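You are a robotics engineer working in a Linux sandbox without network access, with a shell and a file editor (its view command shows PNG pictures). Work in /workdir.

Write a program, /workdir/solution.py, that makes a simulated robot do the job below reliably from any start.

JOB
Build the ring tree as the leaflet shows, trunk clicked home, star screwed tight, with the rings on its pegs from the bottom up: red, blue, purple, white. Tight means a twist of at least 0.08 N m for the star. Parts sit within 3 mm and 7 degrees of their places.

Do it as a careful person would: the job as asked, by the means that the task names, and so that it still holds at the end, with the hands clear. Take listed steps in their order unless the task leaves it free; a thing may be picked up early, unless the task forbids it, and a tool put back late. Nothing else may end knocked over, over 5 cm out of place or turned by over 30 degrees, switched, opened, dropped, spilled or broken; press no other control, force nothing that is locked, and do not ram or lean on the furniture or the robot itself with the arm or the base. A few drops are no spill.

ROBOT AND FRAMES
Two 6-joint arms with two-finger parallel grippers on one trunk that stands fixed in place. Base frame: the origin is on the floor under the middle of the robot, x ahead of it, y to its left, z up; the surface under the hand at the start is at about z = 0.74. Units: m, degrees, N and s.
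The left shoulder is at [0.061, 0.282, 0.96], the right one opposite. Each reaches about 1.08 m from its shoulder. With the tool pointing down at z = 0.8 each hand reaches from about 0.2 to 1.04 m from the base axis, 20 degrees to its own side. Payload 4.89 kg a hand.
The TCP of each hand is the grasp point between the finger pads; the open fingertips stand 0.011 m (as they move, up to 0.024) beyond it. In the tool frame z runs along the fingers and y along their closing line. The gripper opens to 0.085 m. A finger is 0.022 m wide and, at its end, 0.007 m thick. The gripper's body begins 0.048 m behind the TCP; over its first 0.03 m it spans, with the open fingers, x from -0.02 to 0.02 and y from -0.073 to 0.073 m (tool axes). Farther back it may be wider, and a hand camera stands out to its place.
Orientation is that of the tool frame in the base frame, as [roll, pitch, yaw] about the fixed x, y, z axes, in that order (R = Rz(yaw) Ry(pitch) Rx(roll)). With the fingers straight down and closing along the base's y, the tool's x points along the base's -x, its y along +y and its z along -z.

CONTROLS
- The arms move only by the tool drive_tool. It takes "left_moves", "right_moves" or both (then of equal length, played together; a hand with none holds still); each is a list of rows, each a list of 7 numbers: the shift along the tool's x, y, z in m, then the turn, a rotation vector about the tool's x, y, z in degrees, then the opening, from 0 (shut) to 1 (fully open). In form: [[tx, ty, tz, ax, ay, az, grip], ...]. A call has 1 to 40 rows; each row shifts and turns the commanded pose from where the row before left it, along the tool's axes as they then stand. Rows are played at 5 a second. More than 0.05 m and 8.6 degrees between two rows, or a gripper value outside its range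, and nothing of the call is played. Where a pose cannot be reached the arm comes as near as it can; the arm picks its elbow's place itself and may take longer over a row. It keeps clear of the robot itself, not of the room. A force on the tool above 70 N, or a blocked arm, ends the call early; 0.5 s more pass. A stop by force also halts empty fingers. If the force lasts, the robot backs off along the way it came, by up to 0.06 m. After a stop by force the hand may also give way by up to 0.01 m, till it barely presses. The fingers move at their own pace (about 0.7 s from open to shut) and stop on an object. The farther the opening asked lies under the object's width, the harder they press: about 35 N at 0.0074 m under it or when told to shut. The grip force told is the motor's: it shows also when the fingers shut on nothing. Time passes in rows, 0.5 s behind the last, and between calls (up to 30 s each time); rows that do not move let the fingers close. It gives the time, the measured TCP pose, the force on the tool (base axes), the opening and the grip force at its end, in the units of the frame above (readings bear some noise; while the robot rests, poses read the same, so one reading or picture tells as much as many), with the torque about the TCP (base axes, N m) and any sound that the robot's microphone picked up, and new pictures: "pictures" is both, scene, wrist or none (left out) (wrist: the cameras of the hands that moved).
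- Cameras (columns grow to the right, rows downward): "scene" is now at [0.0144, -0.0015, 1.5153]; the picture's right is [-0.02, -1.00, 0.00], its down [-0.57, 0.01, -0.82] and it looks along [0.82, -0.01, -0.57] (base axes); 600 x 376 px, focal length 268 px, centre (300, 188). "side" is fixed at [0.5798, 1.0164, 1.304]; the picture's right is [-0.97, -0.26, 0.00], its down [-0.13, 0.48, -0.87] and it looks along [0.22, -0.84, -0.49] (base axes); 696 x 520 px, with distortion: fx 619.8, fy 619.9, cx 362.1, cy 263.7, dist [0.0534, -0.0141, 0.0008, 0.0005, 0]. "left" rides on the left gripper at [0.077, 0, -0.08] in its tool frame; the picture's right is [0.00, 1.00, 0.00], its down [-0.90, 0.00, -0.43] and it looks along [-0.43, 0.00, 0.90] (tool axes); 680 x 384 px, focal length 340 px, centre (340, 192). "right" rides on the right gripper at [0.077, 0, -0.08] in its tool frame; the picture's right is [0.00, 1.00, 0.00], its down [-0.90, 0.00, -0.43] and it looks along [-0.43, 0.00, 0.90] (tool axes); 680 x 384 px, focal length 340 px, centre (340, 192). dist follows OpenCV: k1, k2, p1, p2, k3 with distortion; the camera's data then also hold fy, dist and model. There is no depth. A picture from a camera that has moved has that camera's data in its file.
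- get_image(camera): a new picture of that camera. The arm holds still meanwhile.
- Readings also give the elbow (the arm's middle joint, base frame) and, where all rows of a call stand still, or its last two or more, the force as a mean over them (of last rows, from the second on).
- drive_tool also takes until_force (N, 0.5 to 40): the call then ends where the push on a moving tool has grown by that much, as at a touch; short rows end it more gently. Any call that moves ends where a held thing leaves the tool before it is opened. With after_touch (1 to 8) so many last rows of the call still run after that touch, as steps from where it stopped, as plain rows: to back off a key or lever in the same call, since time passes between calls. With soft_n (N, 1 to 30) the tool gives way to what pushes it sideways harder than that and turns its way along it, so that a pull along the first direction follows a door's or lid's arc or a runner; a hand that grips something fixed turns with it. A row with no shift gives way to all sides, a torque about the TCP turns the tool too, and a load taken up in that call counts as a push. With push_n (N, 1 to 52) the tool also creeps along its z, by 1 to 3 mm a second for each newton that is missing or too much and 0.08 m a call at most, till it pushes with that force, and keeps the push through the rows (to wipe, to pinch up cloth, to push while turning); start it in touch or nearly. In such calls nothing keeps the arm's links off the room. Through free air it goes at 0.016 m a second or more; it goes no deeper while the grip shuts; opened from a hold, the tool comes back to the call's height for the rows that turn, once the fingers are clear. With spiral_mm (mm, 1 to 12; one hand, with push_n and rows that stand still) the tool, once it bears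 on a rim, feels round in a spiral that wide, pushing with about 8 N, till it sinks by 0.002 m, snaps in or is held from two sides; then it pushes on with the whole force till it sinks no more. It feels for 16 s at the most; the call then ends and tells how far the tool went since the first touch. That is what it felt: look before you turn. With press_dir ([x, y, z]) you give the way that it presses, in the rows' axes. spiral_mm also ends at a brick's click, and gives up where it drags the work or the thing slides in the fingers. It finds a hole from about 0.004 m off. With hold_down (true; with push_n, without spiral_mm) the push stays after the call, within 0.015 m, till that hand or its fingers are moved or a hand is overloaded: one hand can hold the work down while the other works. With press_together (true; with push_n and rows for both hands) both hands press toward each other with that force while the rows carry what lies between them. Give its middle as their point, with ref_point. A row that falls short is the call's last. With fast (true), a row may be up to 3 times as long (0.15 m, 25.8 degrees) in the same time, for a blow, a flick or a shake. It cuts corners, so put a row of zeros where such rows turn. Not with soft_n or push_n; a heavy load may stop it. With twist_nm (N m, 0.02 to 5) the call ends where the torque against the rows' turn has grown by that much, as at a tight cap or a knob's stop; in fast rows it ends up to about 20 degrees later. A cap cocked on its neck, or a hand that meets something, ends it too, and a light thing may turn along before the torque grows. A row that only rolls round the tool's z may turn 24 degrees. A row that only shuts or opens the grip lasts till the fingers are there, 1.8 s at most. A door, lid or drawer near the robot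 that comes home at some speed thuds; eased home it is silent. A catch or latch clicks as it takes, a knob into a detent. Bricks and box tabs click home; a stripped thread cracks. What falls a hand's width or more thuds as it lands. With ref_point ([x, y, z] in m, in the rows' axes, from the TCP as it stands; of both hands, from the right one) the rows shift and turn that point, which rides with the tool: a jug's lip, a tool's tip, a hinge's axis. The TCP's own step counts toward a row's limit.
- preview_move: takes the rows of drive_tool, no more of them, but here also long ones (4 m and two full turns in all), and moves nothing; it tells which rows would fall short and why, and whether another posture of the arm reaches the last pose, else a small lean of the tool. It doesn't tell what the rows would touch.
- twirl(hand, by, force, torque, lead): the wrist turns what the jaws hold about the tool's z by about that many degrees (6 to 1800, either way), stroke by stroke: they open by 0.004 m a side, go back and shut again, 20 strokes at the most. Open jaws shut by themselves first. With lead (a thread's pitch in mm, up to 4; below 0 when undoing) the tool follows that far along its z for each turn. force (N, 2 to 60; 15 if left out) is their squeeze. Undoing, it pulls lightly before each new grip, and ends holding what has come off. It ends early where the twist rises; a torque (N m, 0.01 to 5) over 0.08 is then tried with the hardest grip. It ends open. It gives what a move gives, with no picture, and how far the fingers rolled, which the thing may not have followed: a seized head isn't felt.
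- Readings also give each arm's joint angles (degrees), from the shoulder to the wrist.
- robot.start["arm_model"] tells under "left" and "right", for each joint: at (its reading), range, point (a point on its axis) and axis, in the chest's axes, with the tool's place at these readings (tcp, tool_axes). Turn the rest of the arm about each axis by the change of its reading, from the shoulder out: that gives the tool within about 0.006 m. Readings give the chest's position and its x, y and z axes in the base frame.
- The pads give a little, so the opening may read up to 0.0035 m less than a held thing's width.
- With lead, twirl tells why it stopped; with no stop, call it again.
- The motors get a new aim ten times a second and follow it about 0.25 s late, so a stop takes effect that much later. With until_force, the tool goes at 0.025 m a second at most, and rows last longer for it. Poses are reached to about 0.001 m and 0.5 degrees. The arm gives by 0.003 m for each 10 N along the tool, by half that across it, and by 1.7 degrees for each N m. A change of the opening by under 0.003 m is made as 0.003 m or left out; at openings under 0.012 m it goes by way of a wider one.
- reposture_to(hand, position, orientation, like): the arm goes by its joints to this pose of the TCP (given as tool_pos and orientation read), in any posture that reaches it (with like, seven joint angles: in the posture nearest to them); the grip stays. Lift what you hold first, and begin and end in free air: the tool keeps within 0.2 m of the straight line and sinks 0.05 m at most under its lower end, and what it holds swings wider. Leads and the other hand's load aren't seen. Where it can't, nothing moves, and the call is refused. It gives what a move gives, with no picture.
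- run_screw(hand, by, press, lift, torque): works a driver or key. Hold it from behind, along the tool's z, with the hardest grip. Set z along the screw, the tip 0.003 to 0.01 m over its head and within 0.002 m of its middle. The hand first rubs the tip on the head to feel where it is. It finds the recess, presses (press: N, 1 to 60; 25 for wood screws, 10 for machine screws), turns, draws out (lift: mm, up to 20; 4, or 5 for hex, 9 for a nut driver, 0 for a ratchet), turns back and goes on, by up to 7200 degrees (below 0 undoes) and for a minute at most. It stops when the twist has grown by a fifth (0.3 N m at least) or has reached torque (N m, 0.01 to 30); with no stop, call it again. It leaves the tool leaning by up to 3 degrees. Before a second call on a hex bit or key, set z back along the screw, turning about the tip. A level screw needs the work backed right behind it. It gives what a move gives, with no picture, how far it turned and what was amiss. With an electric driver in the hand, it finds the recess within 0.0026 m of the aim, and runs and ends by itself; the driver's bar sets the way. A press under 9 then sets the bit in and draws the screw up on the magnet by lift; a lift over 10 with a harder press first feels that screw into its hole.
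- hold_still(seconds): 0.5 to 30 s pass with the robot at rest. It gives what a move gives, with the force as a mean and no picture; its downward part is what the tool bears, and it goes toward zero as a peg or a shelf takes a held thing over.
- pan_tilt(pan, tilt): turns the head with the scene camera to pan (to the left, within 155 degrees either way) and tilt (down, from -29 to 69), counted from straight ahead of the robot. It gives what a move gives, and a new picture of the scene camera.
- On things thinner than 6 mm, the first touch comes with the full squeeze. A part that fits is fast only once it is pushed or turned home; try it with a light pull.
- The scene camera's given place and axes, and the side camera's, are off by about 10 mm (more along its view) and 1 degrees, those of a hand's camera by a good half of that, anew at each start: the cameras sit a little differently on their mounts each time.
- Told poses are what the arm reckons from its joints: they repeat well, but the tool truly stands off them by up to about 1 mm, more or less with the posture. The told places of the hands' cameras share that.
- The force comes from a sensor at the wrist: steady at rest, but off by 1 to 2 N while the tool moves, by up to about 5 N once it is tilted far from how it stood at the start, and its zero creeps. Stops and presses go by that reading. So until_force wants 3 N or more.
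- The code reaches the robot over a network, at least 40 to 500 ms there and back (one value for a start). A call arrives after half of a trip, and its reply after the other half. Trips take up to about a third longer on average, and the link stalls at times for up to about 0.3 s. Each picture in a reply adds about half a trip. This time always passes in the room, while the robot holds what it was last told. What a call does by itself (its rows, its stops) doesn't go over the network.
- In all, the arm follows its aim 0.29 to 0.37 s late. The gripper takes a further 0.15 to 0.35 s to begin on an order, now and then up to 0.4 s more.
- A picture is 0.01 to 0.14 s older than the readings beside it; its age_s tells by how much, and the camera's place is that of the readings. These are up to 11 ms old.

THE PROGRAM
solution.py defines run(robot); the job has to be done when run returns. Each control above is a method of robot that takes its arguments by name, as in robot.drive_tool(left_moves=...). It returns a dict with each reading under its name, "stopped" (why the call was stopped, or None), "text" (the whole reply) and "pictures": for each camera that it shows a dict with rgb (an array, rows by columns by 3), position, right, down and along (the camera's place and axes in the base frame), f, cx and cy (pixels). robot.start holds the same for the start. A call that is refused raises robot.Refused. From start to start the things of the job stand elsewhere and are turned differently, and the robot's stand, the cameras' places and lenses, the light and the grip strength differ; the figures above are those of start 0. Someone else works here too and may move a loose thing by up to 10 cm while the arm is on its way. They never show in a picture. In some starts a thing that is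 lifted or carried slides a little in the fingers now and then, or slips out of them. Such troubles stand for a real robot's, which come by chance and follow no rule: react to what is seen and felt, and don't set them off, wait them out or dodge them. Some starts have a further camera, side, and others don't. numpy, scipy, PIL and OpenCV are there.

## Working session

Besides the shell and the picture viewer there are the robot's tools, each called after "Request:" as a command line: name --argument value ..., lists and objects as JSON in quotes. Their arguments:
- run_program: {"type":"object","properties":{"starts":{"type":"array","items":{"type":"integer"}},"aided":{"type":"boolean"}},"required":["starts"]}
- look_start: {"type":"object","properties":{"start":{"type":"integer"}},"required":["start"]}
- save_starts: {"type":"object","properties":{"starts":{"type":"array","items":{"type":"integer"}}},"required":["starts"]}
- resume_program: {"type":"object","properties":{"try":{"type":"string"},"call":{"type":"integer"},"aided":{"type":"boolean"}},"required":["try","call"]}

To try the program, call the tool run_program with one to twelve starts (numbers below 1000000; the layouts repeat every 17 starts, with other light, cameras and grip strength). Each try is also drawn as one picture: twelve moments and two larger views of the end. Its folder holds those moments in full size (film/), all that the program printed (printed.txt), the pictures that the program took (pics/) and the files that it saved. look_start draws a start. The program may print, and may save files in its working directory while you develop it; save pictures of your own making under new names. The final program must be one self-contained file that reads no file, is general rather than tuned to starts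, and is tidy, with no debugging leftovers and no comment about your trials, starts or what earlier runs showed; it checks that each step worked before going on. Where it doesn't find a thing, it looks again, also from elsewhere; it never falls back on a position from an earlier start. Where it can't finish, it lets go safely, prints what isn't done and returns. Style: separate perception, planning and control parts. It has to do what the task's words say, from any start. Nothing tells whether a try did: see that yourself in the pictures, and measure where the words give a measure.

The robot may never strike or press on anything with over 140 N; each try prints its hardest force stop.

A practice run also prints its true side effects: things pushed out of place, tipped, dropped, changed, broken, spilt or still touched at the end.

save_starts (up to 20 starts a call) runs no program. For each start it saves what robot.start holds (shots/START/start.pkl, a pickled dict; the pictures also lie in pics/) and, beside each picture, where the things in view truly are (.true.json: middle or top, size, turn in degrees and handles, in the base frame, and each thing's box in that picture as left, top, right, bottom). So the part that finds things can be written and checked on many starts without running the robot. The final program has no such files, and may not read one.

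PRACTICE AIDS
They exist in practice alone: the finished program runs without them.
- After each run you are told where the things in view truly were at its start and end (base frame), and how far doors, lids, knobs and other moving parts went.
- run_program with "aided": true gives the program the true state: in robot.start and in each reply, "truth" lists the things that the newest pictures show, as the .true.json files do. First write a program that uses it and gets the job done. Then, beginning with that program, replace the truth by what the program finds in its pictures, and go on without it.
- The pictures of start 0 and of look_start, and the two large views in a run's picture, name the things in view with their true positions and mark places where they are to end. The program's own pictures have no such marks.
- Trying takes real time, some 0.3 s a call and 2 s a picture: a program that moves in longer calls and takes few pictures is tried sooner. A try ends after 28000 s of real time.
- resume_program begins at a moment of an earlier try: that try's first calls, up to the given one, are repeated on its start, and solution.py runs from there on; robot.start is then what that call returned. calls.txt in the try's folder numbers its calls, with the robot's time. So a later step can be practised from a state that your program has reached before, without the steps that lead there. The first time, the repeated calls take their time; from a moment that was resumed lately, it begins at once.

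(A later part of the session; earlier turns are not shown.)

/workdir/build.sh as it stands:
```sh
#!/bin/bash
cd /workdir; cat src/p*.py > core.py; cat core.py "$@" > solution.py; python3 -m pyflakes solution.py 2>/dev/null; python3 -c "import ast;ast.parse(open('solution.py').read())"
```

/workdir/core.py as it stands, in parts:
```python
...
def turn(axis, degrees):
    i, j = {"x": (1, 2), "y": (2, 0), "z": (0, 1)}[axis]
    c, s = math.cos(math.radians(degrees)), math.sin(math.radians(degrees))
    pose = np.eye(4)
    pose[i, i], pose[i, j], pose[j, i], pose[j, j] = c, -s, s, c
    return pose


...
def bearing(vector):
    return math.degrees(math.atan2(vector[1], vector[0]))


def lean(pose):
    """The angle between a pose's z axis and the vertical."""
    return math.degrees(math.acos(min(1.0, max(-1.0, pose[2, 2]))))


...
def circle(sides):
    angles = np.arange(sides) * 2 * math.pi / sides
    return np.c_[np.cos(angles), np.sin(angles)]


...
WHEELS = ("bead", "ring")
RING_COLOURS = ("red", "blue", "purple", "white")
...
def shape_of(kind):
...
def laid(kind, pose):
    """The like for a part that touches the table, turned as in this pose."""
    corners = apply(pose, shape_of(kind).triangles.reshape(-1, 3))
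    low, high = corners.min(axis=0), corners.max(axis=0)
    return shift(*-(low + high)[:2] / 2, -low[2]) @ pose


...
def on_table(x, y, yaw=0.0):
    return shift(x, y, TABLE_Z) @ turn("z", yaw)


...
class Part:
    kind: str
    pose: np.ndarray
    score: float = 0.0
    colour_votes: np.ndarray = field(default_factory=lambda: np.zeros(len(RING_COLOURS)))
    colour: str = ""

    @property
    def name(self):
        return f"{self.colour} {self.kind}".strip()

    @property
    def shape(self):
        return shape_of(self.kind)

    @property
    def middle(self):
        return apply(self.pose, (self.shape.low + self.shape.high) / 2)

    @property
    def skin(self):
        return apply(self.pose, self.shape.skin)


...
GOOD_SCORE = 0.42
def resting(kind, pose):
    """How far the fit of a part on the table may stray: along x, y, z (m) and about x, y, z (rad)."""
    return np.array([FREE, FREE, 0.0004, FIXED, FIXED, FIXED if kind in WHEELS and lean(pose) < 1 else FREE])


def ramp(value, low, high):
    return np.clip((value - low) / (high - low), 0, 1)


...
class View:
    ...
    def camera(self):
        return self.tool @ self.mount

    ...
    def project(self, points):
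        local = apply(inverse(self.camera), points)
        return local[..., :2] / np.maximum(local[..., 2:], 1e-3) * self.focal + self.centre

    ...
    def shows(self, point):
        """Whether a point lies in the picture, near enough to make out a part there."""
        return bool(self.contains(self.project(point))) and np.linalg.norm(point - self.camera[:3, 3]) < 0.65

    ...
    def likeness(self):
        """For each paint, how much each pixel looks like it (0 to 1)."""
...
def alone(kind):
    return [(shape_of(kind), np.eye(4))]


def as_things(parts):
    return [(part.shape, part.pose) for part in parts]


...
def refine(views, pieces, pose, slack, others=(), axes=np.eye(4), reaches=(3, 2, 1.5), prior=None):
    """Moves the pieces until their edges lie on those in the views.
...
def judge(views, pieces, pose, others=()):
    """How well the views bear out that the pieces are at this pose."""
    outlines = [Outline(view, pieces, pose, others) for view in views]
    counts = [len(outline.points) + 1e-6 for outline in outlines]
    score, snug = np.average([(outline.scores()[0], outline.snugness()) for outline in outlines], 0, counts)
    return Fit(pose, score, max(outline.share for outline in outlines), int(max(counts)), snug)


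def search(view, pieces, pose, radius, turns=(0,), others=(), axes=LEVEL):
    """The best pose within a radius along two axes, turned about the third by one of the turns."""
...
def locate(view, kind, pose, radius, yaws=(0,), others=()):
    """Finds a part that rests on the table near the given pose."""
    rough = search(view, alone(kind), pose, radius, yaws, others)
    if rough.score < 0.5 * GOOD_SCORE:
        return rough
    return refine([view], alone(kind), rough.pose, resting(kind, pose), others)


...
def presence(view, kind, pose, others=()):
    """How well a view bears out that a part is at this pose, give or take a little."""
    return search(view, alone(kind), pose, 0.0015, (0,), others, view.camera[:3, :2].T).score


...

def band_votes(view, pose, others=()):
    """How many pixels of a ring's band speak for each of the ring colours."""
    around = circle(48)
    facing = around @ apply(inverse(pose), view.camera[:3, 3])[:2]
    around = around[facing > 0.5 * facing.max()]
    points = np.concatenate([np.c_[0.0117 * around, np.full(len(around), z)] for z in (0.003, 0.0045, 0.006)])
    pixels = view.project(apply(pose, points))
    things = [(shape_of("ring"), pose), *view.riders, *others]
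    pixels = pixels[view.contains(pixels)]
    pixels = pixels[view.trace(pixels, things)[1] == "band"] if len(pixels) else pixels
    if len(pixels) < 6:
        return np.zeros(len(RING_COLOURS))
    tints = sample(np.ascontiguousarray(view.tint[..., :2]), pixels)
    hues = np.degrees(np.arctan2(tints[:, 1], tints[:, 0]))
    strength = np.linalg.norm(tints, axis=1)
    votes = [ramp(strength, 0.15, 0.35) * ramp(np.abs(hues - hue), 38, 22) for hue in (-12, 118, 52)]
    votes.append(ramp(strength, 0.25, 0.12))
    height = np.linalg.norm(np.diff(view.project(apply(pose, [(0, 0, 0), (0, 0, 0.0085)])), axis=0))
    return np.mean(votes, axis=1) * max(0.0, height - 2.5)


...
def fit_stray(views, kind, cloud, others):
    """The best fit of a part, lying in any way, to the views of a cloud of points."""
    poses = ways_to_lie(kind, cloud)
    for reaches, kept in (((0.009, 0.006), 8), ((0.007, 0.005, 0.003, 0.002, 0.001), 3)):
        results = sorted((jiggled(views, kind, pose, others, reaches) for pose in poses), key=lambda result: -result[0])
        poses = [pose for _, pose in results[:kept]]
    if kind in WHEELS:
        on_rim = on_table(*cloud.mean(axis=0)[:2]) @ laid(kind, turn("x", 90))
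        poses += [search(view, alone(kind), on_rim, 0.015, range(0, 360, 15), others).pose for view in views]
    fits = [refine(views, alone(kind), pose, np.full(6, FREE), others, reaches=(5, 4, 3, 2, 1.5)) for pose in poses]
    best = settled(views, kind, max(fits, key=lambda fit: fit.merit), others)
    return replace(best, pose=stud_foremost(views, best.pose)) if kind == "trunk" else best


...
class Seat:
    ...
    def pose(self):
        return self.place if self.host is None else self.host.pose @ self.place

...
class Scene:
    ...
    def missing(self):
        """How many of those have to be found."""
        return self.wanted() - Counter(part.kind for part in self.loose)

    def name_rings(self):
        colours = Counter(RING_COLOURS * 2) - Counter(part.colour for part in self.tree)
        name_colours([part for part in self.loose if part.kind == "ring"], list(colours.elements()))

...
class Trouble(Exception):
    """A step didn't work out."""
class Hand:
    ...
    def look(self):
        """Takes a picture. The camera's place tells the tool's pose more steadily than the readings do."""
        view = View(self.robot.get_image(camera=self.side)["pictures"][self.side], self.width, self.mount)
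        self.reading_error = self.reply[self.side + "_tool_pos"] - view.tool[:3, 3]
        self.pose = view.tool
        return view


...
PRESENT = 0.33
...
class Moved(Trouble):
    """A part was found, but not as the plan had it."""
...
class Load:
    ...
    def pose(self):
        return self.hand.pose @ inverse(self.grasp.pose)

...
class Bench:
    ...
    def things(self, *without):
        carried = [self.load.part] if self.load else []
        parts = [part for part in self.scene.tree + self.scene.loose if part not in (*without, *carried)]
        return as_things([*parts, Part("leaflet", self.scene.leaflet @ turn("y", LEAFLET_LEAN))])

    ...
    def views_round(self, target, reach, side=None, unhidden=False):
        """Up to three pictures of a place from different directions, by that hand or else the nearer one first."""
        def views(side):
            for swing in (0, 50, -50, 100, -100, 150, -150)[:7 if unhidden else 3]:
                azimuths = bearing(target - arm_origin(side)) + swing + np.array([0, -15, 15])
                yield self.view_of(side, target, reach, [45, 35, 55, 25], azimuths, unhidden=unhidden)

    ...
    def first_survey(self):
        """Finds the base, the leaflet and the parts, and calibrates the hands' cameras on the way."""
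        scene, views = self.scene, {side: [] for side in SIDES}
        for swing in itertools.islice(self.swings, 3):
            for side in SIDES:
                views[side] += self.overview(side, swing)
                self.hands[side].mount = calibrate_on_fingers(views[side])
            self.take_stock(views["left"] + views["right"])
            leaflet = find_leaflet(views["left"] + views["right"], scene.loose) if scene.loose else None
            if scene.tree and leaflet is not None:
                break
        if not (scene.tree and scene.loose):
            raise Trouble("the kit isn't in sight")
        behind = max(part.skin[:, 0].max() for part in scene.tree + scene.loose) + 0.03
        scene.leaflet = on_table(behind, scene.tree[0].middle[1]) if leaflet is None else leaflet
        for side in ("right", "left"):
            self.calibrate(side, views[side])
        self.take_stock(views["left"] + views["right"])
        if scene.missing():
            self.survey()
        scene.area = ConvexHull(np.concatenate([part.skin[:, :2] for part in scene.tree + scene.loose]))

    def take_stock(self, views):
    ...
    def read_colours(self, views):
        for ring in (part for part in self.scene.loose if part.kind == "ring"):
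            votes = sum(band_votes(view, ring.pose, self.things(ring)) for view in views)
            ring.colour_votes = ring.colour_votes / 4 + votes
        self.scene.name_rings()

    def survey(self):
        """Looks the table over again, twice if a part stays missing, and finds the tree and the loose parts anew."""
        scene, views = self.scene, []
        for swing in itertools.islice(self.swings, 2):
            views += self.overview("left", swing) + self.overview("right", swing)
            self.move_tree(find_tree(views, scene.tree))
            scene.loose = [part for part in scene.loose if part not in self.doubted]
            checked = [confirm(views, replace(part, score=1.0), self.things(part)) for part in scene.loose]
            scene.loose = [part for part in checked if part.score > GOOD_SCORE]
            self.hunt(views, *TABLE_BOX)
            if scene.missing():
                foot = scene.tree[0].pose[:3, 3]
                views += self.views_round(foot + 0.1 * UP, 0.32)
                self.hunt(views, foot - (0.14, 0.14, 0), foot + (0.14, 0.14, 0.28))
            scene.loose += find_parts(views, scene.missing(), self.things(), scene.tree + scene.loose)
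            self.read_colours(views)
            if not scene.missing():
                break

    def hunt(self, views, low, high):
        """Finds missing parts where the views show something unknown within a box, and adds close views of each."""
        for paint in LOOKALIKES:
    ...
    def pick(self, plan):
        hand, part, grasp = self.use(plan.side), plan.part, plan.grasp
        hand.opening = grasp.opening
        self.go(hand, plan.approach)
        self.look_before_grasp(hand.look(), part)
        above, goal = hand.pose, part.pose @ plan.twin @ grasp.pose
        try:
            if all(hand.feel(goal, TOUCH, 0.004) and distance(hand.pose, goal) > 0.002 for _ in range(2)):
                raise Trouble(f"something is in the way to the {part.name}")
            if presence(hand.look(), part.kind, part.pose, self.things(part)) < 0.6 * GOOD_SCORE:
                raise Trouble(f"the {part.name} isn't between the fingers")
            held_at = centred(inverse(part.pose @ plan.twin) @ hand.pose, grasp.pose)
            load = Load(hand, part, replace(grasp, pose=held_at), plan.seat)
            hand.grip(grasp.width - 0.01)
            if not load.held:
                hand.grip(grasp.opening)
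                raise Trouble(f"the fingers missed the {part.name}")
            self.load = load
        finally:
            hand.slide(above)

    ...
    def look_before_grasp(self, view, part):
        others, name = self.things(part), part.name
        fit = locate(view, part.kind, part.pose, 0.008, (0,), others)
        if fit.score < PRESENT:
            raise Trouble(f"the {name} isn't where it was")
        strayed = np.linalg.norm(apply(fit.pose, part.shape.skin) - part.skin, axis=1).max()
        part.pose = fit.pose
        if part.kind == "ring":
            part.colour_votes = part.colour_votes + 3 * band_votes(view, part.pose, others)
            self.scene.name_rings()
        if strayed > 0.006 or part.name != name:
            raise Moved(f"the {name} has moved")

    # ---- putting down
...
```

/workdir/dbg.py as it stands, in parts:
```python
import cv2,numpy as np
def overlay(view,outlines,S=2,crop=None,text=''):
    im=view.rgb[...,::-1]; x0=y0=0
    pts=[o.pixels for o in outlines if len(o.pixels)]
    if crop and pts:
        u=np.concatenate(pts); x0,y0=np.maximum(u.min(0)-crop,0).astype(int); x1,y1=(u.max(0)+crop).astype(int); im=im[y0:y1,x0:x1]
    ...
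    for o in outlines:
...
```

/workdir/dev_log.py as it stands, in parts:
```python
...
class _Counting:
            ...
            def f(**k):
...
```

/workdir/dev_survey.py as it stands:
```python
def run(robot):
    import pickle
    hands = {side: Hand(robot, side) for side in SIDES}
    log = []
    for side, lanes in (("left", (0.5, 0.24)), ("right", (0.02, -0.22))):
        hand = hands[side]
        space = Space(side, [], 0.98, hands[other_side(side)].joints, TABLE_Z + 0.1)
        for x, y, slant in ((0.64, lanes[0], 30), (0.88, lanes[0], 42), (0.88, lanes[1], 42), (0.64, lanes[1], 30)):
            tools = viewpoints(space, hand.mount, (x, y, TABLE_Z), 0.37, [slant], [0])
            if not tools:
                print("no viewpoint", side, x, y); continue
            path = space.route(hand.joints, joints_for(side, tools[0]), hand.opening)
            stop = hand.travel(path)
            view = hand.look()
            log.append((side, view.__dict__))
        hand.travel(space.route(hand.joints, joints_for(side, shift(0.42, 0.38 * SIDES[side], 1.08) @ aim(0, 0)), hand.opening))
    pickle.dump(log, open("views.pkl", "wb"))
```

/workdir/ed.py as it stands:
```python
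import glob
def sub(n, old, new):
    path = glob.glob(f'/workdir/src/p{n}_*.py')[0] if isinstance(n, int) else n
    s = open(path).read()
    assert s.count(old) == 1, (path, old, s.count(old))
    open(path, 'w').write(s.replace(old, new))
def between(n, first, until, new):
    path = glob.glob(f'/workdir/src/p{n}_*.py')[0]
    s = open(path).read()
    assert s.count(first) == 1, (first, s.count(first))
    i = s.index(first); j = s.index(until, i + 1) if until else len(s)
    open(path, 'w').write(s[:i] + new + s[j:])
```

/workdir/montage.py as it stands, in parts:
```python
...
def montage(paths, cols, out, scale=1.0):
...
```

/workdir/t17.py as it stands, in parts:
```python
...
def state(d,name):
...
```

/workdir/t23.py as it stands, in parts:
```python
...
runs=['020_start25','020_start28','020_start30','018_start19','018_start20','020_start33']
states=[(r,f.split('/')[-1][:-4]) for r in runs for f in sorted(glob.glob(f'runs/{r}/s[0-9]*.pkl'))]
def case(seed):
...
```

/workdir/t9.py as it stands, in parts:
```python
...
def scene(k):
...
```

```bash
cd /workdir && for r in runs/027*; do echo "== $r"; grep -E "DRAG|HUNT|SURVEY call|TROUBLE|END|Traceback" $r/log.txt | sed 's/  */ /g' | cut -c1-170; done; echo; grep -E "FOUND|PICK (blue|white)|presence ring" runs/027_start36/log.txt | sed 's/  */ /g' | cut -c1-900
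```

```text
== runs/027_start34
 225.8 TROUBLE a move of the left hand was stopped: stopped in row 7 (left hand): the held thing left the tool; the commanded pose is now the measured one
 227.8 SURVEY call 72 doubted ['bead']
 280.2 HUNT ['bead'] at [0.679 0.164 0.759] v [33, 34, 35] ('bead', array([0.68 , 0.164, 0.755]), 'lean 89') None
 298.6 HUNT ['ring'] at [0.625 0.79 0.75 ] v [36, 37, 38] None None
 317.0 HUNT ['ring'] at [0.621 0.784 0.792] v [39, 40, 41] None None
 693.0 TROUBLE a move of the left hand was stopped: stopped in row 7 (left hand): the held thing left the tool; the commanded pose is now the measured one
 694.9 SURVEY call 234 doubted ['long bough']
 744.9 HUNT ['long bough'] at [0.729 0.469 0.762] v [86, 87, 88] ('long bough', array([0.74 , 0.47 , 0.757]), 'lean 0') None
 875.1 TROUBLE a move of the left hand was stopped: stopped in row 14 (left hand): the held thing left the tool; the commanded pose is now the measured one
 877.1 SURVEY call 311 doubted ['blue ring']
 930.7 HUNT ['ring'] at [0.908 0.068 0.752] v [111, 112, 113] ('ring', array([0.907, 0.064, 0.745]), 'lean 0') None
1856.2 END cpu 194 calls 661
== runs/027_start36
 514.0 TROUBLE the blue ring isn't between the fingers
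 516.9 SURVEY call 195 doubted ['blue ring']
 564.5 HUNT ['ring'] at [0.754 0.309 0.75 ] v [68, 69, 70] ('ring', array([0.746, 0.309, 0.751]), 'lean 39') None
 587.0 HUNT ['ring'] at [ 0.538 -0.194 0.748] v [71, 72, 73] ('ring', array([ 0.535, -0.195, 0.751]), 'lean 40') None
 655.0 TROUBLE the fingers missed the blue ring
 659.7 SURVEY call 251 doubted ['blue ring']
 707.8 HUNT ['ring'] at [0.752 0.303 0.75 ] v [90, 91, 92] None None
 730.2 HUNT ['ring'] at [ 0.537 -0.194 0.754] v [93, 94, 95] ('ring', array([ 0.535, -0.195, 0.751]), 'lean 40') None
 750.9 HUNT ['ring'] at [0.49 0.561 0.747] v [96, 97, 98] None None
 780.1 HUNT ['ring'] at [0.752 0.304 0.75 ] v [102, 103, 104] ('ring', array([0.744, 0.302, 0.751]), 'lean 39') None
1187.0 TROUBLE the fingers missed the white ring
1189.3 SURVEY call 455 doubted ['white ring']
1235.8 HUNT ['ring'] at [0.749 0.298 0.75 ] v [158, 159, 160] ('ring', array([0.742, 0.296, 0.745]), 'lean 0') None
1759.2 END cpu 185 calls 662
== runs/027_start38
 325.9 TROUBLE the red ring isn't between the fingers
 328.7 SURVEY call 116 doubted ['red ring']
 380.1 HUNT ['ring'] at [0.7 0.016 0.749] v [45, 46, 47] None None
 399.8 HUNT ['ring'] at [0.599 0.791 0.75 ] v [48, 49, 50] None None
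 585.8 TROUBLE a move of the left hand was stopped: stopped in row 12 (left hand): the held thing left the tool; the commanded pose is now the measured one
 587.5 SURVEY call 207 doubted ['long bough']
 636.1 HUNT ['long bough'] at [0.859 0.346 0.761] v [79, 80, 81] ('long bough', array([0.876, 0.338, 0.757]), 'lean 0') None
1322.1 TROUBLE a move of the left hand was stopped: stopped in row 11 (left hand): the held thing left the tool; the commanded pose is now the measured one
1324.0 SURVEY call 500 doubted ['star']
1371.9 HUNT ['star'] at [0.932 0.075 0.752] v [167, 168, 169] ('star', array([0.927, 0.074, 0.75 ]), 'lean 99') None
1707.3 END cpu 167 calls 634
== runs/027_start41
 837.8 TROUBLE a move of the left hand was stopped: stopped in row 12 (left hand): the held thing left the tool; the commanded pose is now the measured one
 839.7 SURVEY call 306 doubted ['purple ring']
 887.7 HUNT ['ring'] at [0.76 0.176 0.752] v [98, 99, 100] ('ring', array([0.757, 0.175, 0.745]), 'lean 0') None
1089.0 TROUBLE a move of the left hand was stopped: stopped in row 12 (left hand): the held thing left the tool; the commanded pose is now the measured one
1091.0 SURVEY call 408 doubted ['white ring']
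1140.9 HUNT ['ring'] at [0.917 0.197 0.748] v [131, 132, 133] ('ring', array([0.913, 0.196, 0.745]), 'lean 0') None
1630.0 END cpu 150 calls 610
== runs/027_start43
1341.3 END cpu 115 calls 505
== runs/027_start46
 869.9 TROUBLE the bead isn't between the fingers
 872.5 SURVEY call 311 doubted ['bead']
 921.7 HUNT ['bead'] at [0.581 0.07 0.759] v [100, 101, 102] ('bead', array([0.581, 0.069, 0.752]), 'lean 0') None
1553.8 END cpu 133 calls 568
== runs/027_start48
1466.0 END cpu 128 calls 577
== runs/027_start49
1301.8 END cpu 102 calls 504

 33.2 FOUND v [0, 1, 2, 3, 4, 5, 6, 7] 21 top bough 0.570 0.333 s0.84; long bough 0.896 0.408 s0.84; bead 0.717 0.005 s0.84; bead 0.959 -0.032 s0.83; bead 0.698 0.087 s0.83; bead 0.641 0.171 s0.83; bead 0.901 -0.058 s0.82; star 0.851 0.004 s0.80; base 0.877 0.199 s0.80; short bough 0.796 0.399 s0.79; trunk 0.571 -0.105 s0.77; longest bough 0.698 0.490 s0.74; medium bough 0.596 0.549 s0.70; ring 0.811 -0.255 s0.76 [0. 0. 0. 0.]; ring 0.919 0.070 s0.76 [0. 0. 0. 0.]; ring 0.746 -0.101 s0.70 [0. 0. 0. 0.]; ring 0.615 0.047 s0.65 [0. 0. 0. 0.]; ring 0.693 0.236 s0.57 [0. 0. 0. 0.]; ring 0.537 -0.195 s0.56 [0. 0. 0. 0.]; ring 0.637 -0.124 s0.55 [0. 0. 0. 0.]; ring 0.586 0.115 s0.55 [0. 0. 0. 0.]
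 70.2 FOUND v [0, 1, 2, 3, 10, 11, 4, 5, 6, 7, 8, 9] 21 long bough 0.897 0.408 s0.88; top bough 0.571 0.334 s0.85; bead 0.716 0.005 s0.84; bead 0.956 -0.034 s0.84; bead 0.899 -0.059 s0.84; short bough 0.797 0.399 s0.84; bead 0.641 0.171 s0.83; bead 0.696 0.086 s0.82; base 0.875 0.196 s0.78; star 0.849 0.003 s0.78; trunk 0.571 -0.106 s0.77; longest bough 0.700 0.490 s0.76; medium bough 0.596 0.549 s0.71; ring 0.918 0.069 s0.77 [0. 0. 0. 0.]; ring 0.810 -0.255 s0.76 [0. 0. 0. 0.]; ring 0.745 -0.101 s0.70 [0. 0. 0. 0.]; ring 0.615 0.046 s0.65 [0. 0. 0. 0.]; ring 0.536 -0.196 s0.56 [0. 0. 0. 0.]; ring 0.692 0.234 s0.55 [0. 0. 0. 0.]; ring 0.587 0.115 s0.55 [0. 0. 0. 0.]; ring 0.636 -0.125 s0.55 [0. 0. 0. 0.]
 325.1 presence ring v38 0.78 [10.1 0. 0. 0.4]
 353.4 presence ring v42 0.49 [2.6 0. 0. 0. ]
 364.4 presence ring v44 0.77 [10. 0. 0. 0.3]
 387.4 presence ring v47 0.50 [2.8 0. 0. 0. ]
 504.2 PICK blue ring [0.692 0.234] left tilt 0 cam low at [-0. 0. 0.026] cost 0.0 to long bough call 190
 514.0 presence ring v59 0.00 [ 0. 0. 0. 11.4]
 587.0 PICK blue ring [ 0.81 -0.255] right tilt 28 cam low at [-0.005 0. 0.029] cost 0.7 to long bough call 226
 602.6 presence ring v75 0.90 [ 0. 17.1 0. 0.3]
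 632.4 presence ring v79 0.81 [0. 6.5 0. 0. ]
 632.4 PICK blue ring [0.746 0.309] left tilt 55 cam low at [-0.012 0. 0.025] cost 3.1 to long bough call 242
 650.8 presence ring v81 0.29 [0. 0. 0. 3.7]
 780.1 PICK blue ring [0.918 0.068] left tilt 42 cam high at [-0.008 0. 0.027] cost 1.4 to long bough call 301
 799.5 presence ring v106 0.68 [0. 0. 0. 0.]
 825.6 presence ring v110 0.40 [0. 0. 0. 0.]
 945.6 presence ring v122 0.85 [0.1 0. 8. 1.9]
 970.5 presence ring v125 0.65 [0. 0.8 1. 0.6]
 981.1 presence ring v127 0.41 [ 0. 0. 0. 11.4]
1019.3 presence ring v131 0.54 [0.1 0. 0. 0.8]
1135.5 PICK white ring [ 0.745 -0.101] left tilt 15 cam low at [-0.004 0. 0.028] cost 0.3 to short bough call 434
1147.0 presence ring v144 0.85 [ 0. 0. 0. 15.5]
1171.8 presence ring v147 0.58 [0. 0. 0. 6.1]
1171.8 PICK white ring [0.744 0.302] left tilt 55 cam low at [-0.012 0. 0.025] cost 2.3 to short bough call 448
1182.6 presence ring v149 0.29 [0. 0. 0. 4.8]
1235.8 PICK white ring [0.742 0.296] left tilt 28 cam low at [-0.005 0. 0.029] cost 0.6 to short bough call 479
1250.0 presence ring v162 0.89 [ 0. 16.2 0. 1.2]
1274.6 presence ring v165 0.71 [0. 8.2 0. 0. ]
1753.6 presence ring v190 0.57 [1.6 0. 0. 0. ]
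1753.6 presence ring v190 0.63 [1.1 0. 0. 0. ]
1753.6 presence ring v190 0.82 [0. 1.3 0. 0.1]
1753.6 presence ring v190 0.72 [0. 0. 0. 2.5]
1753.6 presence ring v190 0.75 [0.2 0.1 2. 0.1]
1753.6 presence ring v190 0.70 [0. 0.1 2.8 0.2]
1753.6 presence ring v190 0.32 [0. 0. 0. 0.]
1753.6 presence ring v191 0.66 [0. 0. 0. 4.8]
1753.6 presence ring v190 0.76 [0. 4. 0. 0.]
```

```bash
cd /workdir && sed -n '/SURVEY call 195/,/PICK blue ring \[ 0.81/p' runs/027_start36/log.txt | grep -v " play " | cut -c1-200 | tail -22; cat crop2.py | head -30; cat show.py | tail -25
```

```text
 516.9 SURVEY call 195 doubted ['blue ring']
 520.1    look l v60 call 197 d(mm)=[ 1.2 -0.8  0.5] r=[ 0.1  0.3 -0.2] re [ 1.  -0.3  0.7] w 0.0414
 523.0    look l v61 call 199 d(mm)=[0.4 0.5 1.2] r=[ 0.  -0.  -0.1] re [ 1.2 -0.6  0.7] w 0.0847
 526.5    look l v62 call 201 d(mm)=[-0.   0.1 -0.7] r=[-0.  -0.2  0.1] re [ 1.2 -0.5  0.7] w 0.0847
 529.4    look l v63 call 203 d(mm)=[0.2 0.1 0.6] r=[0.1 0.1 0. ] re [ 1.3 -0.3  0.7] w 0.0847
 537.0    look r v64 call 206 d(mm)=[-0.6  0.2  0.2] r=[-0.1 -0.1 -0. ] re [-0.1 -1.3 -0.6] w 0.0851
 540.0    look r v65 call 208 d(mm)=[ 0.1 -0.1 -0.3] r=[-0.1  0.2  0. ] re [ 0.1 -1.1 -0.1] w 0.0851
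 543.1    look r v66 call 210 d(mm)=[ 0.5 -0.2 -0.9] r=[0.2 0.  0. ] re [-0.4 -1.3 -0.4] w 0.0851
 546.0    look r v67 call 212 d(mm)=[-0.2  0.7  0.3] r=[-0.1 -0.3  0. ] re [-0.5 -1.4 -0.5] w 0.0851
 546.0    follow_tree base v [63, 62] sc 0.81 sn 0.68 n 189 d(mm)=[-0.3  0.3 -0. ] r=[-0.  0. -0.]
 557.5    look l v68 call 215 d(mm)=[-0.  -0.6 -0.5] r=[-0.2  0.3 -0.1] re [ 1.3 -0.6  0.6] w 0.0847
 560.0    look l v69 call 217 d(mm)=[ 0.3  0.5 -0.2] r=[-0.   0.  -0.1] re [ 1.  -0.5  0.7] w 0.0847
 564.5    look l v70 call 219 d(mm)=[-0.2  0.2  1.3] r=[ 0.2 -0.1  0.2] re [ 1.2 -0.4  0.4] w 0.0847
 564.5    stray ring sc 0.48 sn 0.37 share 1.00
 564.5 HUNT ['ring'] at [0.754 0.309 0.75 ] v [68, 69, 70] ('ring', array([0.746, 0.309, 0.751]), 'lean 39') None
 578.8    look r v71 call 222 d(mm)=[ 0.   0.2 -0.2] r=[ 0.2  0.4 -0.1] re [-0.2 -1.3 -0.6] w 0.0851
 582.5    look r v72 call 224 d(mm)=[-0.2 -0.5  0.2] r=[-0.2  0.   0.2] re [-0.1 -1.  -0.8] w 0.0851
 587.0    look r v73 call 226 d(mm)=[-0.2  0.2  0. ] r=[ 0.1 -0.1  0. ] re [-0.2 -1.4 -0.7] w 0.0851
 587.0    stray ring sc 0.52 sn 0.41 share 1.00
 587.0 HUNT ['ring'] at [ 0.538 -0.194  0.748] v [71, 72, 73] ('ring', array([ 0.535, -0.195,  0.751]), 'lean 40') None
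 587.0 SURVEYED missing {}
 587.0 PICK blue ring [ 0.81  -0.255] right tilt 28 cam low at [-0.005  0.     0.029] cost 0.7 to long bough call 226
"""crop2.py W RUN:ids:x,y,z ...  close crops round a point"""
from show import *
out=[]; W=int(sys.argv[1])
for a in sys.argv[2:]:
    run,ids,p=a.split(':'); get,F,N=views('runs/'+run)
    for n in eval(ids):
        v=get(n); c=v.project(np.array(eval(p))); im=cv2.getRectSubPix(v.rgb[...,::-1].copy(),(W,W),tuple(map(float,c)))
        out.append(cv2.resize(im,(260,260),interpolation=cv2.INTER_CUBIC)[::-1,::-1].copy())
montage(out,min(len(out),5),'v/a.png')
"""show.py RUN first last [scale] : overlays of the logged fits"""
import sys,pickle
from core import *
from dbg import *; from montage import montage
def views(d):
    V,F=pickle.load(open(d+'/fits.pkl','rb'))
    def get(n,mount=None):
        v=View.__new__(View); v.__dict__.update(V[n]); v.rgb=cv2.imread(f'{d}/v{n:03d}.png')[...,::-1].copy(); v.carried=[]
        if mount is not None: v.mount=mount
        return v
    return get,F,len(V)
if __name__=='__main__':
    get,F,N=views(sys.argv[1]); ids=eval(sys.argv[2]); S=float(sys.argv[3]) if len(sys.argv)>3 else 1; out=[]
    for n in ids:
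        if n>=N: continue
        last={}
        for name,vs,pieces,before,pose,score in F:
            if vs[-1][0]==n and name!='follow_host': last[name]=(vs[-1][1],pieces,pose,score)
        v=get(n); o=[]
        for name,(m,pieces,pose,score) in last.items():
            v.mount=m; o.append(Outline(v,[(shape_of(k),p) for k,p in pieces],pose))
        out.append(overlay(v,o,S,text=f'{n} '+' '.join(f'{k[-4:]}={x[3]:.2f}' for k,x in last.items())))
    montage(out,int(sys.argv[4]) if len(sys.argv)>4 else 3,'v/a.png')
```

```bash
cd /workdir && cat > t26.py <<'E'
from t17 import *
get,F,N=views('runs/027_start36'); out=[]
for ids,p in (([68,69,70],(0.746,0.309,0.745)),([71,72,73],(0.535,-0.195,0.745))):
    V=[get(n) for n in ids]
    flat=max((locate(v,'ring',on_table(*p[:2]),.015) for v in V),key=lambda f:f.score)
    flat=refine(V,alone('ring'),flat.pose,resting('ring',flat.pose))
    print(flat.score,flat.snug,flat.pose[:3,3],[(round(bearing(v.camera[:3,2])),round(180-lean(v.camera))) for v in V],[round(judge([v],alone('ring'),flat.pose).score,2) for v in V])
    for v in V:
        c=v.project(np.array(p)); im=cv2.getRectSubPix(v.rgb[...,::-1].copy(),(60,60),tuple(map(float,c)))
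        g=cv2.getRectSubPix(v.likeness['gold'],(60,60),tuple(map(float,c)))
        out.append(np.vstack([cv2.resize(im,(210,210),interpolation=cv2.INTER_CUBIC),cv2.resize(np.dstack([g*255]*3).astype(np.uint8),(210,210))]))
montage(out,6,'v/a.png')
E
python3 t26.py
```

```text
0.6472543572133739 0.6138164462408916 [0.747 0.308 0.74 ] [(6, 35), (26, 35), (-44, 35)] [np.float64(0.65), np.float64(0.69), np.float64(0.6)]
0.7534569315142138 0.6251568621471755 [ 0.536 -0.195  0.741] [(11, 35), (60, 35), (-9, 35)] [np.float64(0.74), np.float64(0.74), np.float64(0.78)]
```

View /workdir/v/a.png

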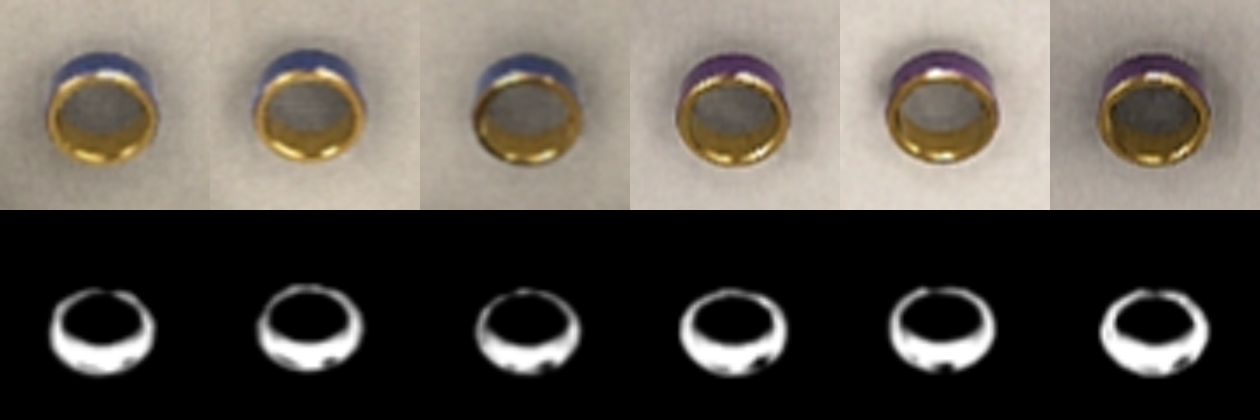

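```bash
cd /workdir && python3 - <<'E'
from ed import *
sub(2,'''    if kind in WHEELS:
        on_rim = on_table(*cloud.mean(axis=0)[:2]) @ laid(kind, turn("x", 90))
        poses += [search(view, alone(kind), on_rim, 0.015, range(0, 360, 15), others).pose for view in views]
''','''    if kind in WHEELS:
        flat = on_table(*cloud.mean(axis=0)[:2])
        for pose, yaws in ((flat, (0,)), (flat @ laid(kind, turn("x", 90)), range(0, 360, 15))):
            poses += [search(view, alone(kind), pose, 0.015, yaws, others).pose for view in views]
''')
sub(2,'''def band_votes(view, pose, others=()):
    """How many pixels of a ring's band speak for each of the ring colours."""
    around = circle(48)
''','''def band_votes(view, pose, others=()):
    """How many pixels of a ring's band speak for each of the ring colours; none unless the ring shows well."""
    fit = search(view, alone("ring"), pose, 0.003, (0,), others, view.camera[:3, :2].T)
    around, pose = circle(48), fit.pose
''')
sub(2,"    return np.mean(votes, axis=1) * max(0.0, height - 2.5)\n","    return np.mean(votes, axis=1) * max(0.0, height - 2.5) * ramp(fit.score, 0.35, 0.55)\n")
E
./build.sh; cat > t27.py <<'E'
from t17 import *
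import glob
for d in sorted(glob.glob('runs/018*')+glob.glob('runs/020*')+glob.glob('runs/027*'))[int(sys.argv[1])::2]:
    get,F,N=views(d); sc,s=state(d,sorted(glob.glob(d+'/s[0-9]*.pkl'))[0].split('/')[-1][:-4]); out=[]
    V=[get(n) for n in range(12)]
    for v in V: v.mount=min(s['mounts'].values(),key=lambda m:np.abs(m-v.mount).sum()) if False else v.mount
    side={n:('left' if n<4 or n>9 else 'right') for n in range(12)}
    for n,v in enumerate(V): v.mount=s['mounts'][side[n]]
    for r in sorted((p for p in sc.loose if p.kind=='ring'),key=lambda p:RING_COLOURS.index(p.colour)):
        oth=as_things([p for p in sc.tree+sc.loose if p is not r])
        b=sum(band_votes(v,r.pose,oth) for v in V if v.shows(r.middle)); k=RING_COLOURS.index(r.colour)
        out.append('%s %.1f/%.0f%%'%(r.colour[0],b[k],100*b[k]/(b.sum()+1e-9)))
    print(d[-2:],' '.join(out),flush=True)
E
python3 t27.py 0 > v/o1.txt & python3 t27.py 1 > v/o2.txt; wait; cat v/o1.txt v/o2.txt
```

```text
17 r 27.6/100% r 38.6/100% b 21.7/99% b 10.1/93% p 5.3/91% p 1.3/75% w 16.4/100% w 23.3/100%
20 r 36.4/100% r 19.1/99% b 40.7/98% b 22.8/96% p 34.6/95% p 11.4/93% w 24.7/100% w 2.2/100%
23 r 24.8/100% r 43.2/99% b 16.1/80% b 4.6/81% p 17.4/99% p 35.9/96% w 40.5/100% w 20.4/100%
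27 r 43.8/100% r 24.0/100% b 10.4/99% b 1.0/23% p 21.3/96% p 18.0/94% w 39.9/100% w 33.2/100%
30 r 30.9/97% r 8.6/100% b 31.5/96% b 2.7/62% p 31.6/96% p 13.2/88% w 17.3/100% w 7.3/100%
34 r 24.3/100% r 39.0/100% b 21.2/98% b 10.6/83% p 5.5/76% p 0.6/30% w 16.1/100% w 25.2/100%
38 r 34.3/100% r 33.5/100% b 14.4/96% b 32.1/97% p 9.9/83% p 3.7/80% w 41.3/100% w 30.6/100%
43 r 23.9/100% r 24.2/100% b 38.9/95% b 21.6/89% p 21.9/99% p 41.5/98% w 30.4/100% w 24.8/100%
48 r 15.7/100% r 4.7/96% b 18.2/90% b 10.6/88% p 43.2/100% p 10.6/84% w 31.6/100% w 8.6/100%
19 r 7.2/98% r 7.8/100% b 10.9/90% b 14.9/86% p 1.4/55% p 2.3/83% w 41.3/100% w 12.7/100%
21 r 33.0/99% r 34.1/99% b 14.8/96% b 29.5/92% p 10.3/83% p 4.1/84% w 31.5/100% w 30.7/100%
25 r 17.3/100% r 7.8/100% b 5.5/76% b 4.9/78% p 32.1/98% p 15.9/86% w 24.9/100% w 16.6/100%
28 r 41.4/100% r 37.3/100% b 19.0/85% b 14.7/95% p 30.5/99% p 17.9/96% w 27.9/100% w 31.6/100%
33 r 41.9/100% r 12.8/99% b 29.6/98% b 20.2/96% p 30.7/100% p 7.5/96% w 49.6/100% w 8.9/100%
36 r 8.1/100% r 2.7/100% b 10.8/85% b 13.2/90% p 2.7/89% p 2.2/71% w 42.0/100% w 15.8/100%
41 r 27.5/100% r 12.0/99% b 20.0/96% b 29.6/94% p 7.8/95% p 2.9/97% w 21.0/100% w 20.3/100%
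46 r 33.7/100% r 15.5/99% b 27.8/91% b 7.2/75% p 15.4/98% p 4.5/94% w 24.0/100% w 39.7/100%
49 r 26.3/100% r 44.2/100% b 11.8/86% b 11.0/82% p 23.6/99% p 7.1/89% w 14.0/100% w 8.1/100%
```

```bash
cd /workdir && python3 - <<'E'
from ed import *
sub(1,'''    @property
    def shape(self):
        return shape_of(self.kind)
''','''    @property
    def colour_unsure(self):
        votes = self.colour_votes
        return bool(self.colour) and votes[RING_COLOURS.index(self.colour)] < max(4, 0.7 * votes.sum())

    @property
    def shape(self):
        return shape_of(self.kind)
''')
sub(6,'''            votes = sum(band_votes(view, ring.pose, self.things(ring)) for view in views)
            ring.colour_votes = ring.colour_votes / 4 + votes
        self.scene.name_rings()
''','''            votes = sum(band_votes(view, ring.pose, self.things(ring)) for view in views if view.shows(ring.middle))
            ring.colour_votes = ring.colour_votes / 2 + votes
        self.scene.name_rings()

    def recolour(self, view, part):
        """Takes in what a close view tells of a part's colour; tells whether that has changed its name."""
        name = part.name
        if part.kind == "ring":
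            part.colour_votes = part.colour_votes + 3 * band_votes(view, part.pose, self.things(part))
            self.scene.name_rings()
        return part.name != name

    def check_colours(self):
        """Takes close views of each loose ring whose colour isn't sure."""
        for part in self.scene.loose:
            views = self.views_round(part.middle, 0.2, unhidden=True)
            while part.colour_unsure and (view := next(views, None)):
                self.recolour(view, part)
''')
sub(6,'''        if scene.missing():
            self.survey()
        scene.area''','''        if scene.missing():
            self.survey()
        self.check_colours()
        scene.area''')
sub(6,'''            if not scene.missing():
                break

    def hunt''','''            if not scene.missing():
                break
        self.check_colours()

    def hunt''')
sub(6,'''            if presence(hand.look(), part.kind, part.pose, self.things(part)) < 0.6 * GOOD_SCORE:
                raise Trouble(f"the {part.name} isn't between the fingers")
''','''            view = hand.look()
            if presence(view, part.kind, part.pose, self.things(part)) < 0.6 * GOOD_SCORE:
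                raise Trouble(f"the {part.name} isn't between the fingers")
            if self.recolour(view, part):
                raise Moved(f"the ring is a {part.name}")
''')
sub(6,'''        others, name = self.things(part), part.name
        fit = locate(view, part.kind, part.pose, 0.008, (0,), others)
        if fit.score < PRESENT:
            raise Trouble(f"the {name} isn't where it was")
''','''        fit = locate(view, part.kind, part.pose, 0.008, (0,), self.things(part))
        if fit.score < PRESENT:
            raise Trouble(f"the {part.name} isn't where it was")
''')
sub(6,'''        if part.kind == "ring":
            part.colour_votes = part.colour_votes + 3 * band_votes(view, part.pose, others)
            self.scene.name_rings()
        if strayed > 0.006 or part.name != name:
            raise Moved(f"the {name} has moved")
''','''        if self.recolour(view, part) or strayed > 0.006:
            raise Moved(f"the {part.name} isn't as the plan had it")
''')
E
./build.sh; sed -n '/SURVEY call 72/,/SURVEYED/p' runs/027_start34/log.txt | grep -vE " play | look " | sed 's/  */ /g' | cut -c1-200;  sed -n '/SURVEY call 116/,/SURVEYED/p' runs/027_start38/log.txt | grep -vE " play | look " | sed 's/  */ /g'| cut -c1-200; python3 crop2.py 90 027_start38:[45,46,47]:0.7,0.016,0.749 027_start34:[36,37]:0.625,0.79,0.75
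```

```text
 227.8 SURVEY call 72 doubted ['bead']
 260.6 follow_tree base v [27, 28] sc 0.82 sn 0.83 n 279 d(mm)=[ 0.2 -0.2 -0.3] r=[ 0. 0. -0.]
 280.2 stray bead sc 0.81 sn 0.65 share 1.00
 280.2 HUNT ['bead'] at [0.679 0.164 0.759] v [33, 34, 35] ('bead', array([0.68 , 0.164, 0.755]), 'lean 89') None
 298.6 stray ring sc 0.28 sn 0.17 share 1.00
 298.6 HUNT ['ring'] at [0.625 0.79 0.75 ] v [36, 37, 38] None None
 317.0 stray ring sc 0.01 sn 0.37 share 1.00
 317.0 HUNT ['ring'] at [0.621 0.784 0.792] v [39, 40, 41] None None
 335.8 FOUND v [25, 26, 27, 28, 29, 30, 31, 32, 33, 34, 35, 36, 37, 38, 39, 40, 41, 42, 43, 44] 1 ring 0.701 -0.312 s0.40 [0. 0. 0. 0.]
 335.8 SURVEYED missing {}
 328.7 SURVEY call 116 doubted ['red ring']
 360.4 follow_tree base v [41, 40] sc 0.91 sn 0.79 n 208 d(mm)=[-2.3 8.1 0.3] r=[-0. 0. 4.9]
 380.1 stray ring sc 0.02 sn 0.21 share 1.00
 380.1 HUNT ['ring'] at [0.7 0.016 0.749] v [45, 46, 47] None None
 399.8 stray ring sc 0.14 sn 0.31 share 1.00
 399.8 HUNT ['ring'] at [0.599 0.791 0.75 ] v [48, 49, 50] None None
 417.7 FOUND v [37, 38, 39, 40, 41, 42, 43, 44, 45, 46, 47, 48, 49, 50, 51, 52, 53] 1 ring 0.698 0.014 s0.75 [0. 0. 0. 0.]
 417.7 SURVEYED missing {}
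```

View /workdir/v/a.png

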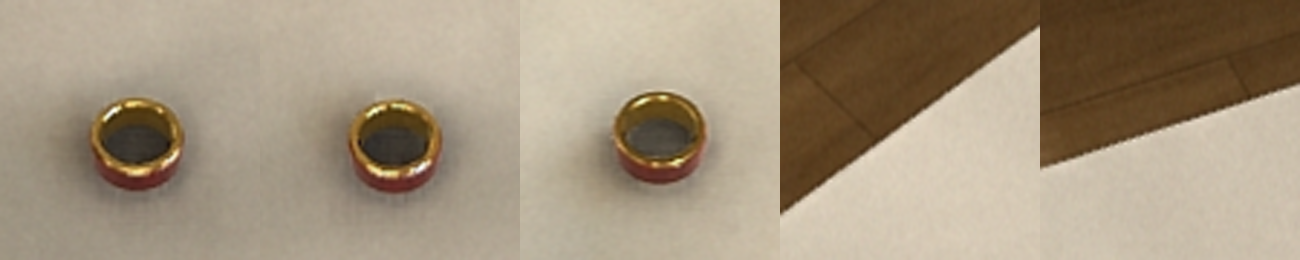

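```bash
cd /workdir && ONLY="[45]" python3 t19.py 027_start38; ONLY="[68,71,90,102]" python3 t19.py 027_start36; sed -n '/PICK longest/,/SURVEY call 116/p' runs/027_start38/log.txt | sed 's/  */ /g' | cut -c1-190 | tail -42
```

```text
38 45 ring was 0 gone 1 0.02/0.21 None None t7
36 68 ring was 1 gone 1 0.64/0.61 lean 0 None t7
36 71 ring was 1 gone 1 0.75/0.62 lean 0 None t7
36 90 ring was 0 gone 1 0.64/0.59 lean 0 None t6
 234.2 PICK longest bough [0.688 0.444] left tilt 28 cam low at [-0.031 0. 0.028] cost 1.1 to trunk call 79
 247.4 look l v28 call 82 d(mm)=[ 1.4 -0.5 0.2] r=[-0. 0.1 -0.4] re [-0.8 0.4 0.6] w 0.0481
 247.4 locate longest bough v [28] sc 0.90 sn 0.93 n 197 d(mm)=[ 0.8 -0.1 0. ] r=[-0. -0. 0.1]
 252.4 play l 11 {'until_force': 6.0} stop: None off [ 0. 0.2 -0.2] z 0.0281 F [-1.3 -0.5 -1.2] Tz 0.000 j6 92 w 0.0481 
 252.4 look l v29 call 84 d(mm)=[-0.3 0.2 -0.3] r=[-0. 0.1 -0. ] re [-0.4 0.4 0.7] w 0.0481
 252.4 presence longest bough v29 0.82 
 254.8 play l 2 {} stop: None off [0.2 0. 0.2] z 0.0282 F [-1.1 -0.3 -1.5] Tz 0.000 j6 92 w 0.0301 
 262.1 look l v30 call 88 d(mm)=[ 0.3 -0.1 -0.4] r=[-0.1 -0. 0.3] re [-0.8 0.6 0.8] w 0.0301
 262.1 follow_load longest bough v [30] sc 0.84 sn 0.70 n 221 d(mm)=[-0. -0. -0.1] r=[ 0. -0. -0.2]
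 262.1 follow_tree base v [30] sc 0.00 sn 0.00 n 0 d(mm)=[0. 0. 0.] r=[0. 0. 0.]
 264.8 look l v31 call 90 d(mm)=[0.6 0.3 0.1] r=[ 0.3 -0.1 0.1] re [-0.3 0.3 0.7] w 0.0301
 264.8 follow_load longest bough v [31] sc 0.87 sn 0.80 n 221 d(mm)=[ 0. -0.1 -0.1] r=[ 0. -0. -0.1]
 267.8 look l v32 call 92 d(mm)=[-0.4 -0.7 0.2] r=[-0.2 -0. 0.2] re [-0.6 0.6 0.7] w 0.0301
 267.8 follow_load longest bough v [32] sc 0.86 sn 0.82 n 220 d(mm)=[ 0. -0. -0.1] r=[ 0. -0. -0.]
 267.8 follow_tree base v [31, 32] sc 0.74 sn 0.80 n 163 d(mm)=[ 0.8 0.4 -0.3] r=[-0. -0. -0.]
 272.7 look l v33 call 95 d(mm)=[0. 0.2 0.5] r=[-0.1 -0. -0.4] re [-0.7 0.3 0.5] w 0.0301
 272.7 follow_load longest bough v [33] sc 0.86 sn 0.81 n 219 d(mm)=[ 0. -0. -0.] r=[ 0. -0. -0.]
 272.7 follow_tree base v [30, 33] sc 0.19 sn 0.31 n 3 d(mm)=[ 0. -0.1 -0. ] r=[-0. -0. -0.]
 280.4 play l 19 {'until_force': 6.0} stop: None off [-0.5 -0.9 0.4] z 0.2707 F [-0.9 -0.1 -2.5] Tz 0.070 j6 63 w 0.0301 
 302.9 play l 38 {'until_force': 6.0, 'soft_n': 2} stop: None off [0.1 0.1 0.2] z 0.1709 F [-0.9 -0.2 -2.1] Tz 0.050 j6 63 w 0.0301 
 309.0 play l 26 {'until_force': 6.0, 'soft_n': 2} stop: None off [-0.5 0.2 -0.3] z 0.1090 F [-0.7 -0.6 -2.3] Tz 0.040 j6 63 w 0.0301 
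 311.1 play l 5 {'until_force': 6.0, 'soft_n': 2} stop: None off [-0.1 0. 1.1] z 0.1044 F [ 1.1 -0.2 1.4] Tz 0.000 j6 63 w 0.0301 
 312.8 play l 2 {} stop: None off [ 0.2 -0.2 -0.6] z 0.1038 F [-1.5 -0.6 -1.7] Tz 0.040 j6 63 w 0.0484 
 315.2 look l v34 call 111 d(mm)=[ 0.1 -0.2 -0.9] r=[0.1 0.1 0.1] re [-0.6 0.4 0.7] w 0.0484
 315.2 presence longest bough v34 0.91 
 315.2 follow_tree base v [34] sc 0.81 sn 0.79 n 170 d(mm)=[-0.1 0.3 0. ] r=[-0. -0. 0.1]
 315.2 follow_bough longest bough v [34] sc 0.91 sn 0.94 n 127 d(mm)=[-0.3 0.1 -0.2] r=[-0. 0. -0.]
 315.2 PICK red ring [0.749 0.002] left tilt 15 cam low at [-0.004 0. 0.028] cost 0.3 to longest bough call 111
 320.9 look l v35 call 113 d(mm)=[ 0.4 0. -0.2] r=[-0. 0.1 0.2] re [-0.8 0.1 0.5] w 0.0412
 320.9 locate ring v [35] sc 0.82 sn 0.55 n 123 d(mm)=[0.8 1.1 0.2] r=[-0. -0. -0.]
 325.9 play l 11 {'until_force': 6.0} stop: None off [0. 0.5 0.5] z 0.0290 F [-0.5 -0.5 -1. ] Tz 0.050 j6 7 w 0.0412 
 325.9 look l v36 call 115 d(mm)=[0.1 0.6 0.3] r=[-0. 0.1 0.2] re [-0.9 -0. 0.7] w 0.0412
 325.9 presence ring v36 0.00 [ 0. 0. 0. 13.9]
 325.9 TROUBLE the red ring isn't between the fingers
 328.7 SURVEY call 116 doubted ['red ring']
```

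```bash
cd /workdir && sed -n '/SURVEY call 116/,/follow_tree/p' runs/027_start38/log.txt | sed 's/  */ /g' | cut -c1-190; grep -n "follow_tree" runs/027_start38/log.txt | sed -n 8,16p | cut -c1-150; python3 show.py runs/027_start38 "[34,35,36,37,38,39]" 0.62 3
```

```text
 328.7 SURVEY call 116 doubted ['red ring']
 333.5 look l v37 call 118 d(mm)=[-0.2 -0.1 0.1] r=[0.1 0. 0.1] re [-0.7 0.1 0.6] w 0.0412
 336.4 look l v38 call 120 d(mm)=[-0.6 0.1 -0.4] r=[-0.2 -0. -0. ] re [-0.7 -0. 0.5] w 0.0851
 339.8 look l v39 call 122 d(mm)=[-0.1 0. 0.2] r=[-0.2 0.2 0.3] re [-0.4 0.4 0.6] w 0.0851
 344.0 look l v40 call 124 d(mm)=[ 0.2 1.2 -0.4] r=[ 0.1 0.1 -0.2] re [-0.5 0.2 0.5] w 0.0851
 351.7 look r v41 call 127 d(mm)=[ 0. 0.9 -0.3] r=[-0.1 0.2 0.1] re [ 1. 1.1 -0.9] w 0.0851
 354.7 look r v42 call 129 d(mm)=[ 0. -1.2 0.9] r=[-0.1 -0.1 0.1] re [ 1. 0.8 -0.7] w 0.0851
 357.5 look r v43 call 131 d(mm)=[-0.5 0.4 -0.9] r=[ 0.1 -0.2 -0.2] re [ 1.1 0.7 -0.5] w 0.0851
 360.4 look r v44 call 133 d(mm)=[ 0.1 -0.1 0.6] r=[0. 0.1 0.2] re [ 0.7 0.7 -0.8] w 0.0851
 360.4 follow_tree base v [41, 40] sc 0.91 sn 0.79 n 208 d(mm)=[-2.3 8.1 0.3] r=[-0. 0. 4.9]
49: 164.0    follow_tree base v [22] sc 0.76 sn 0.76 n 284 d(mm)=[1.  0.3 0. ] r=[ 0. -0. -0.]
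61: 200.7    follow_tree base v [25] sc 0.78 sn 0.81 n 66 d(mm)=[-0.3 -0.2 -0.1] r=[ 0. -0. -0.]
64: 203.6    follow_tree base v [25, 26] sc 0.78 sn 0.81 n 106 d(mm)=[-0. -0.  0.] r=[-0.  -0.  -0.1]
72: 234.2    follow_tree base v [27] sc 0.78 sn 0.69 n 212 d(mm)=[0.1 0.2 0.1] r=[-0. -0.  0.]
82: 262.1    follow_tree base v [30] sc 0.00 sn 0.00 n 0 d(mm)=[0. 0. 0.] r=[0. 0. 0.]
87: 267.8    follow_tree base v [31, 32] sc 0.74 sn 0.80 n 163 d(mm)=[ 0.8  0.4 -0.3] r=[-0. -0. -0.]
90: 272.7    follow_tree base v [30, 33] sc 0.19 sn 0.31 n 3 d(mm)=[ 0.  -0.1 -0. ] r=[-0. -0. -0.]
98: 315.2    follow_tree base v [34] sc 0.81 sn 0.79 n 170 d(mm)=[-0.1  0.3  0. ] r=[-0.  -0.   0.1]
116: 360.4    follow_tree base v [41, 40] sc 0.91 sn 0.79 n 208 d(mm)=[-2.3  8.1  0.3] r=[-0.   0.   4.9]
```

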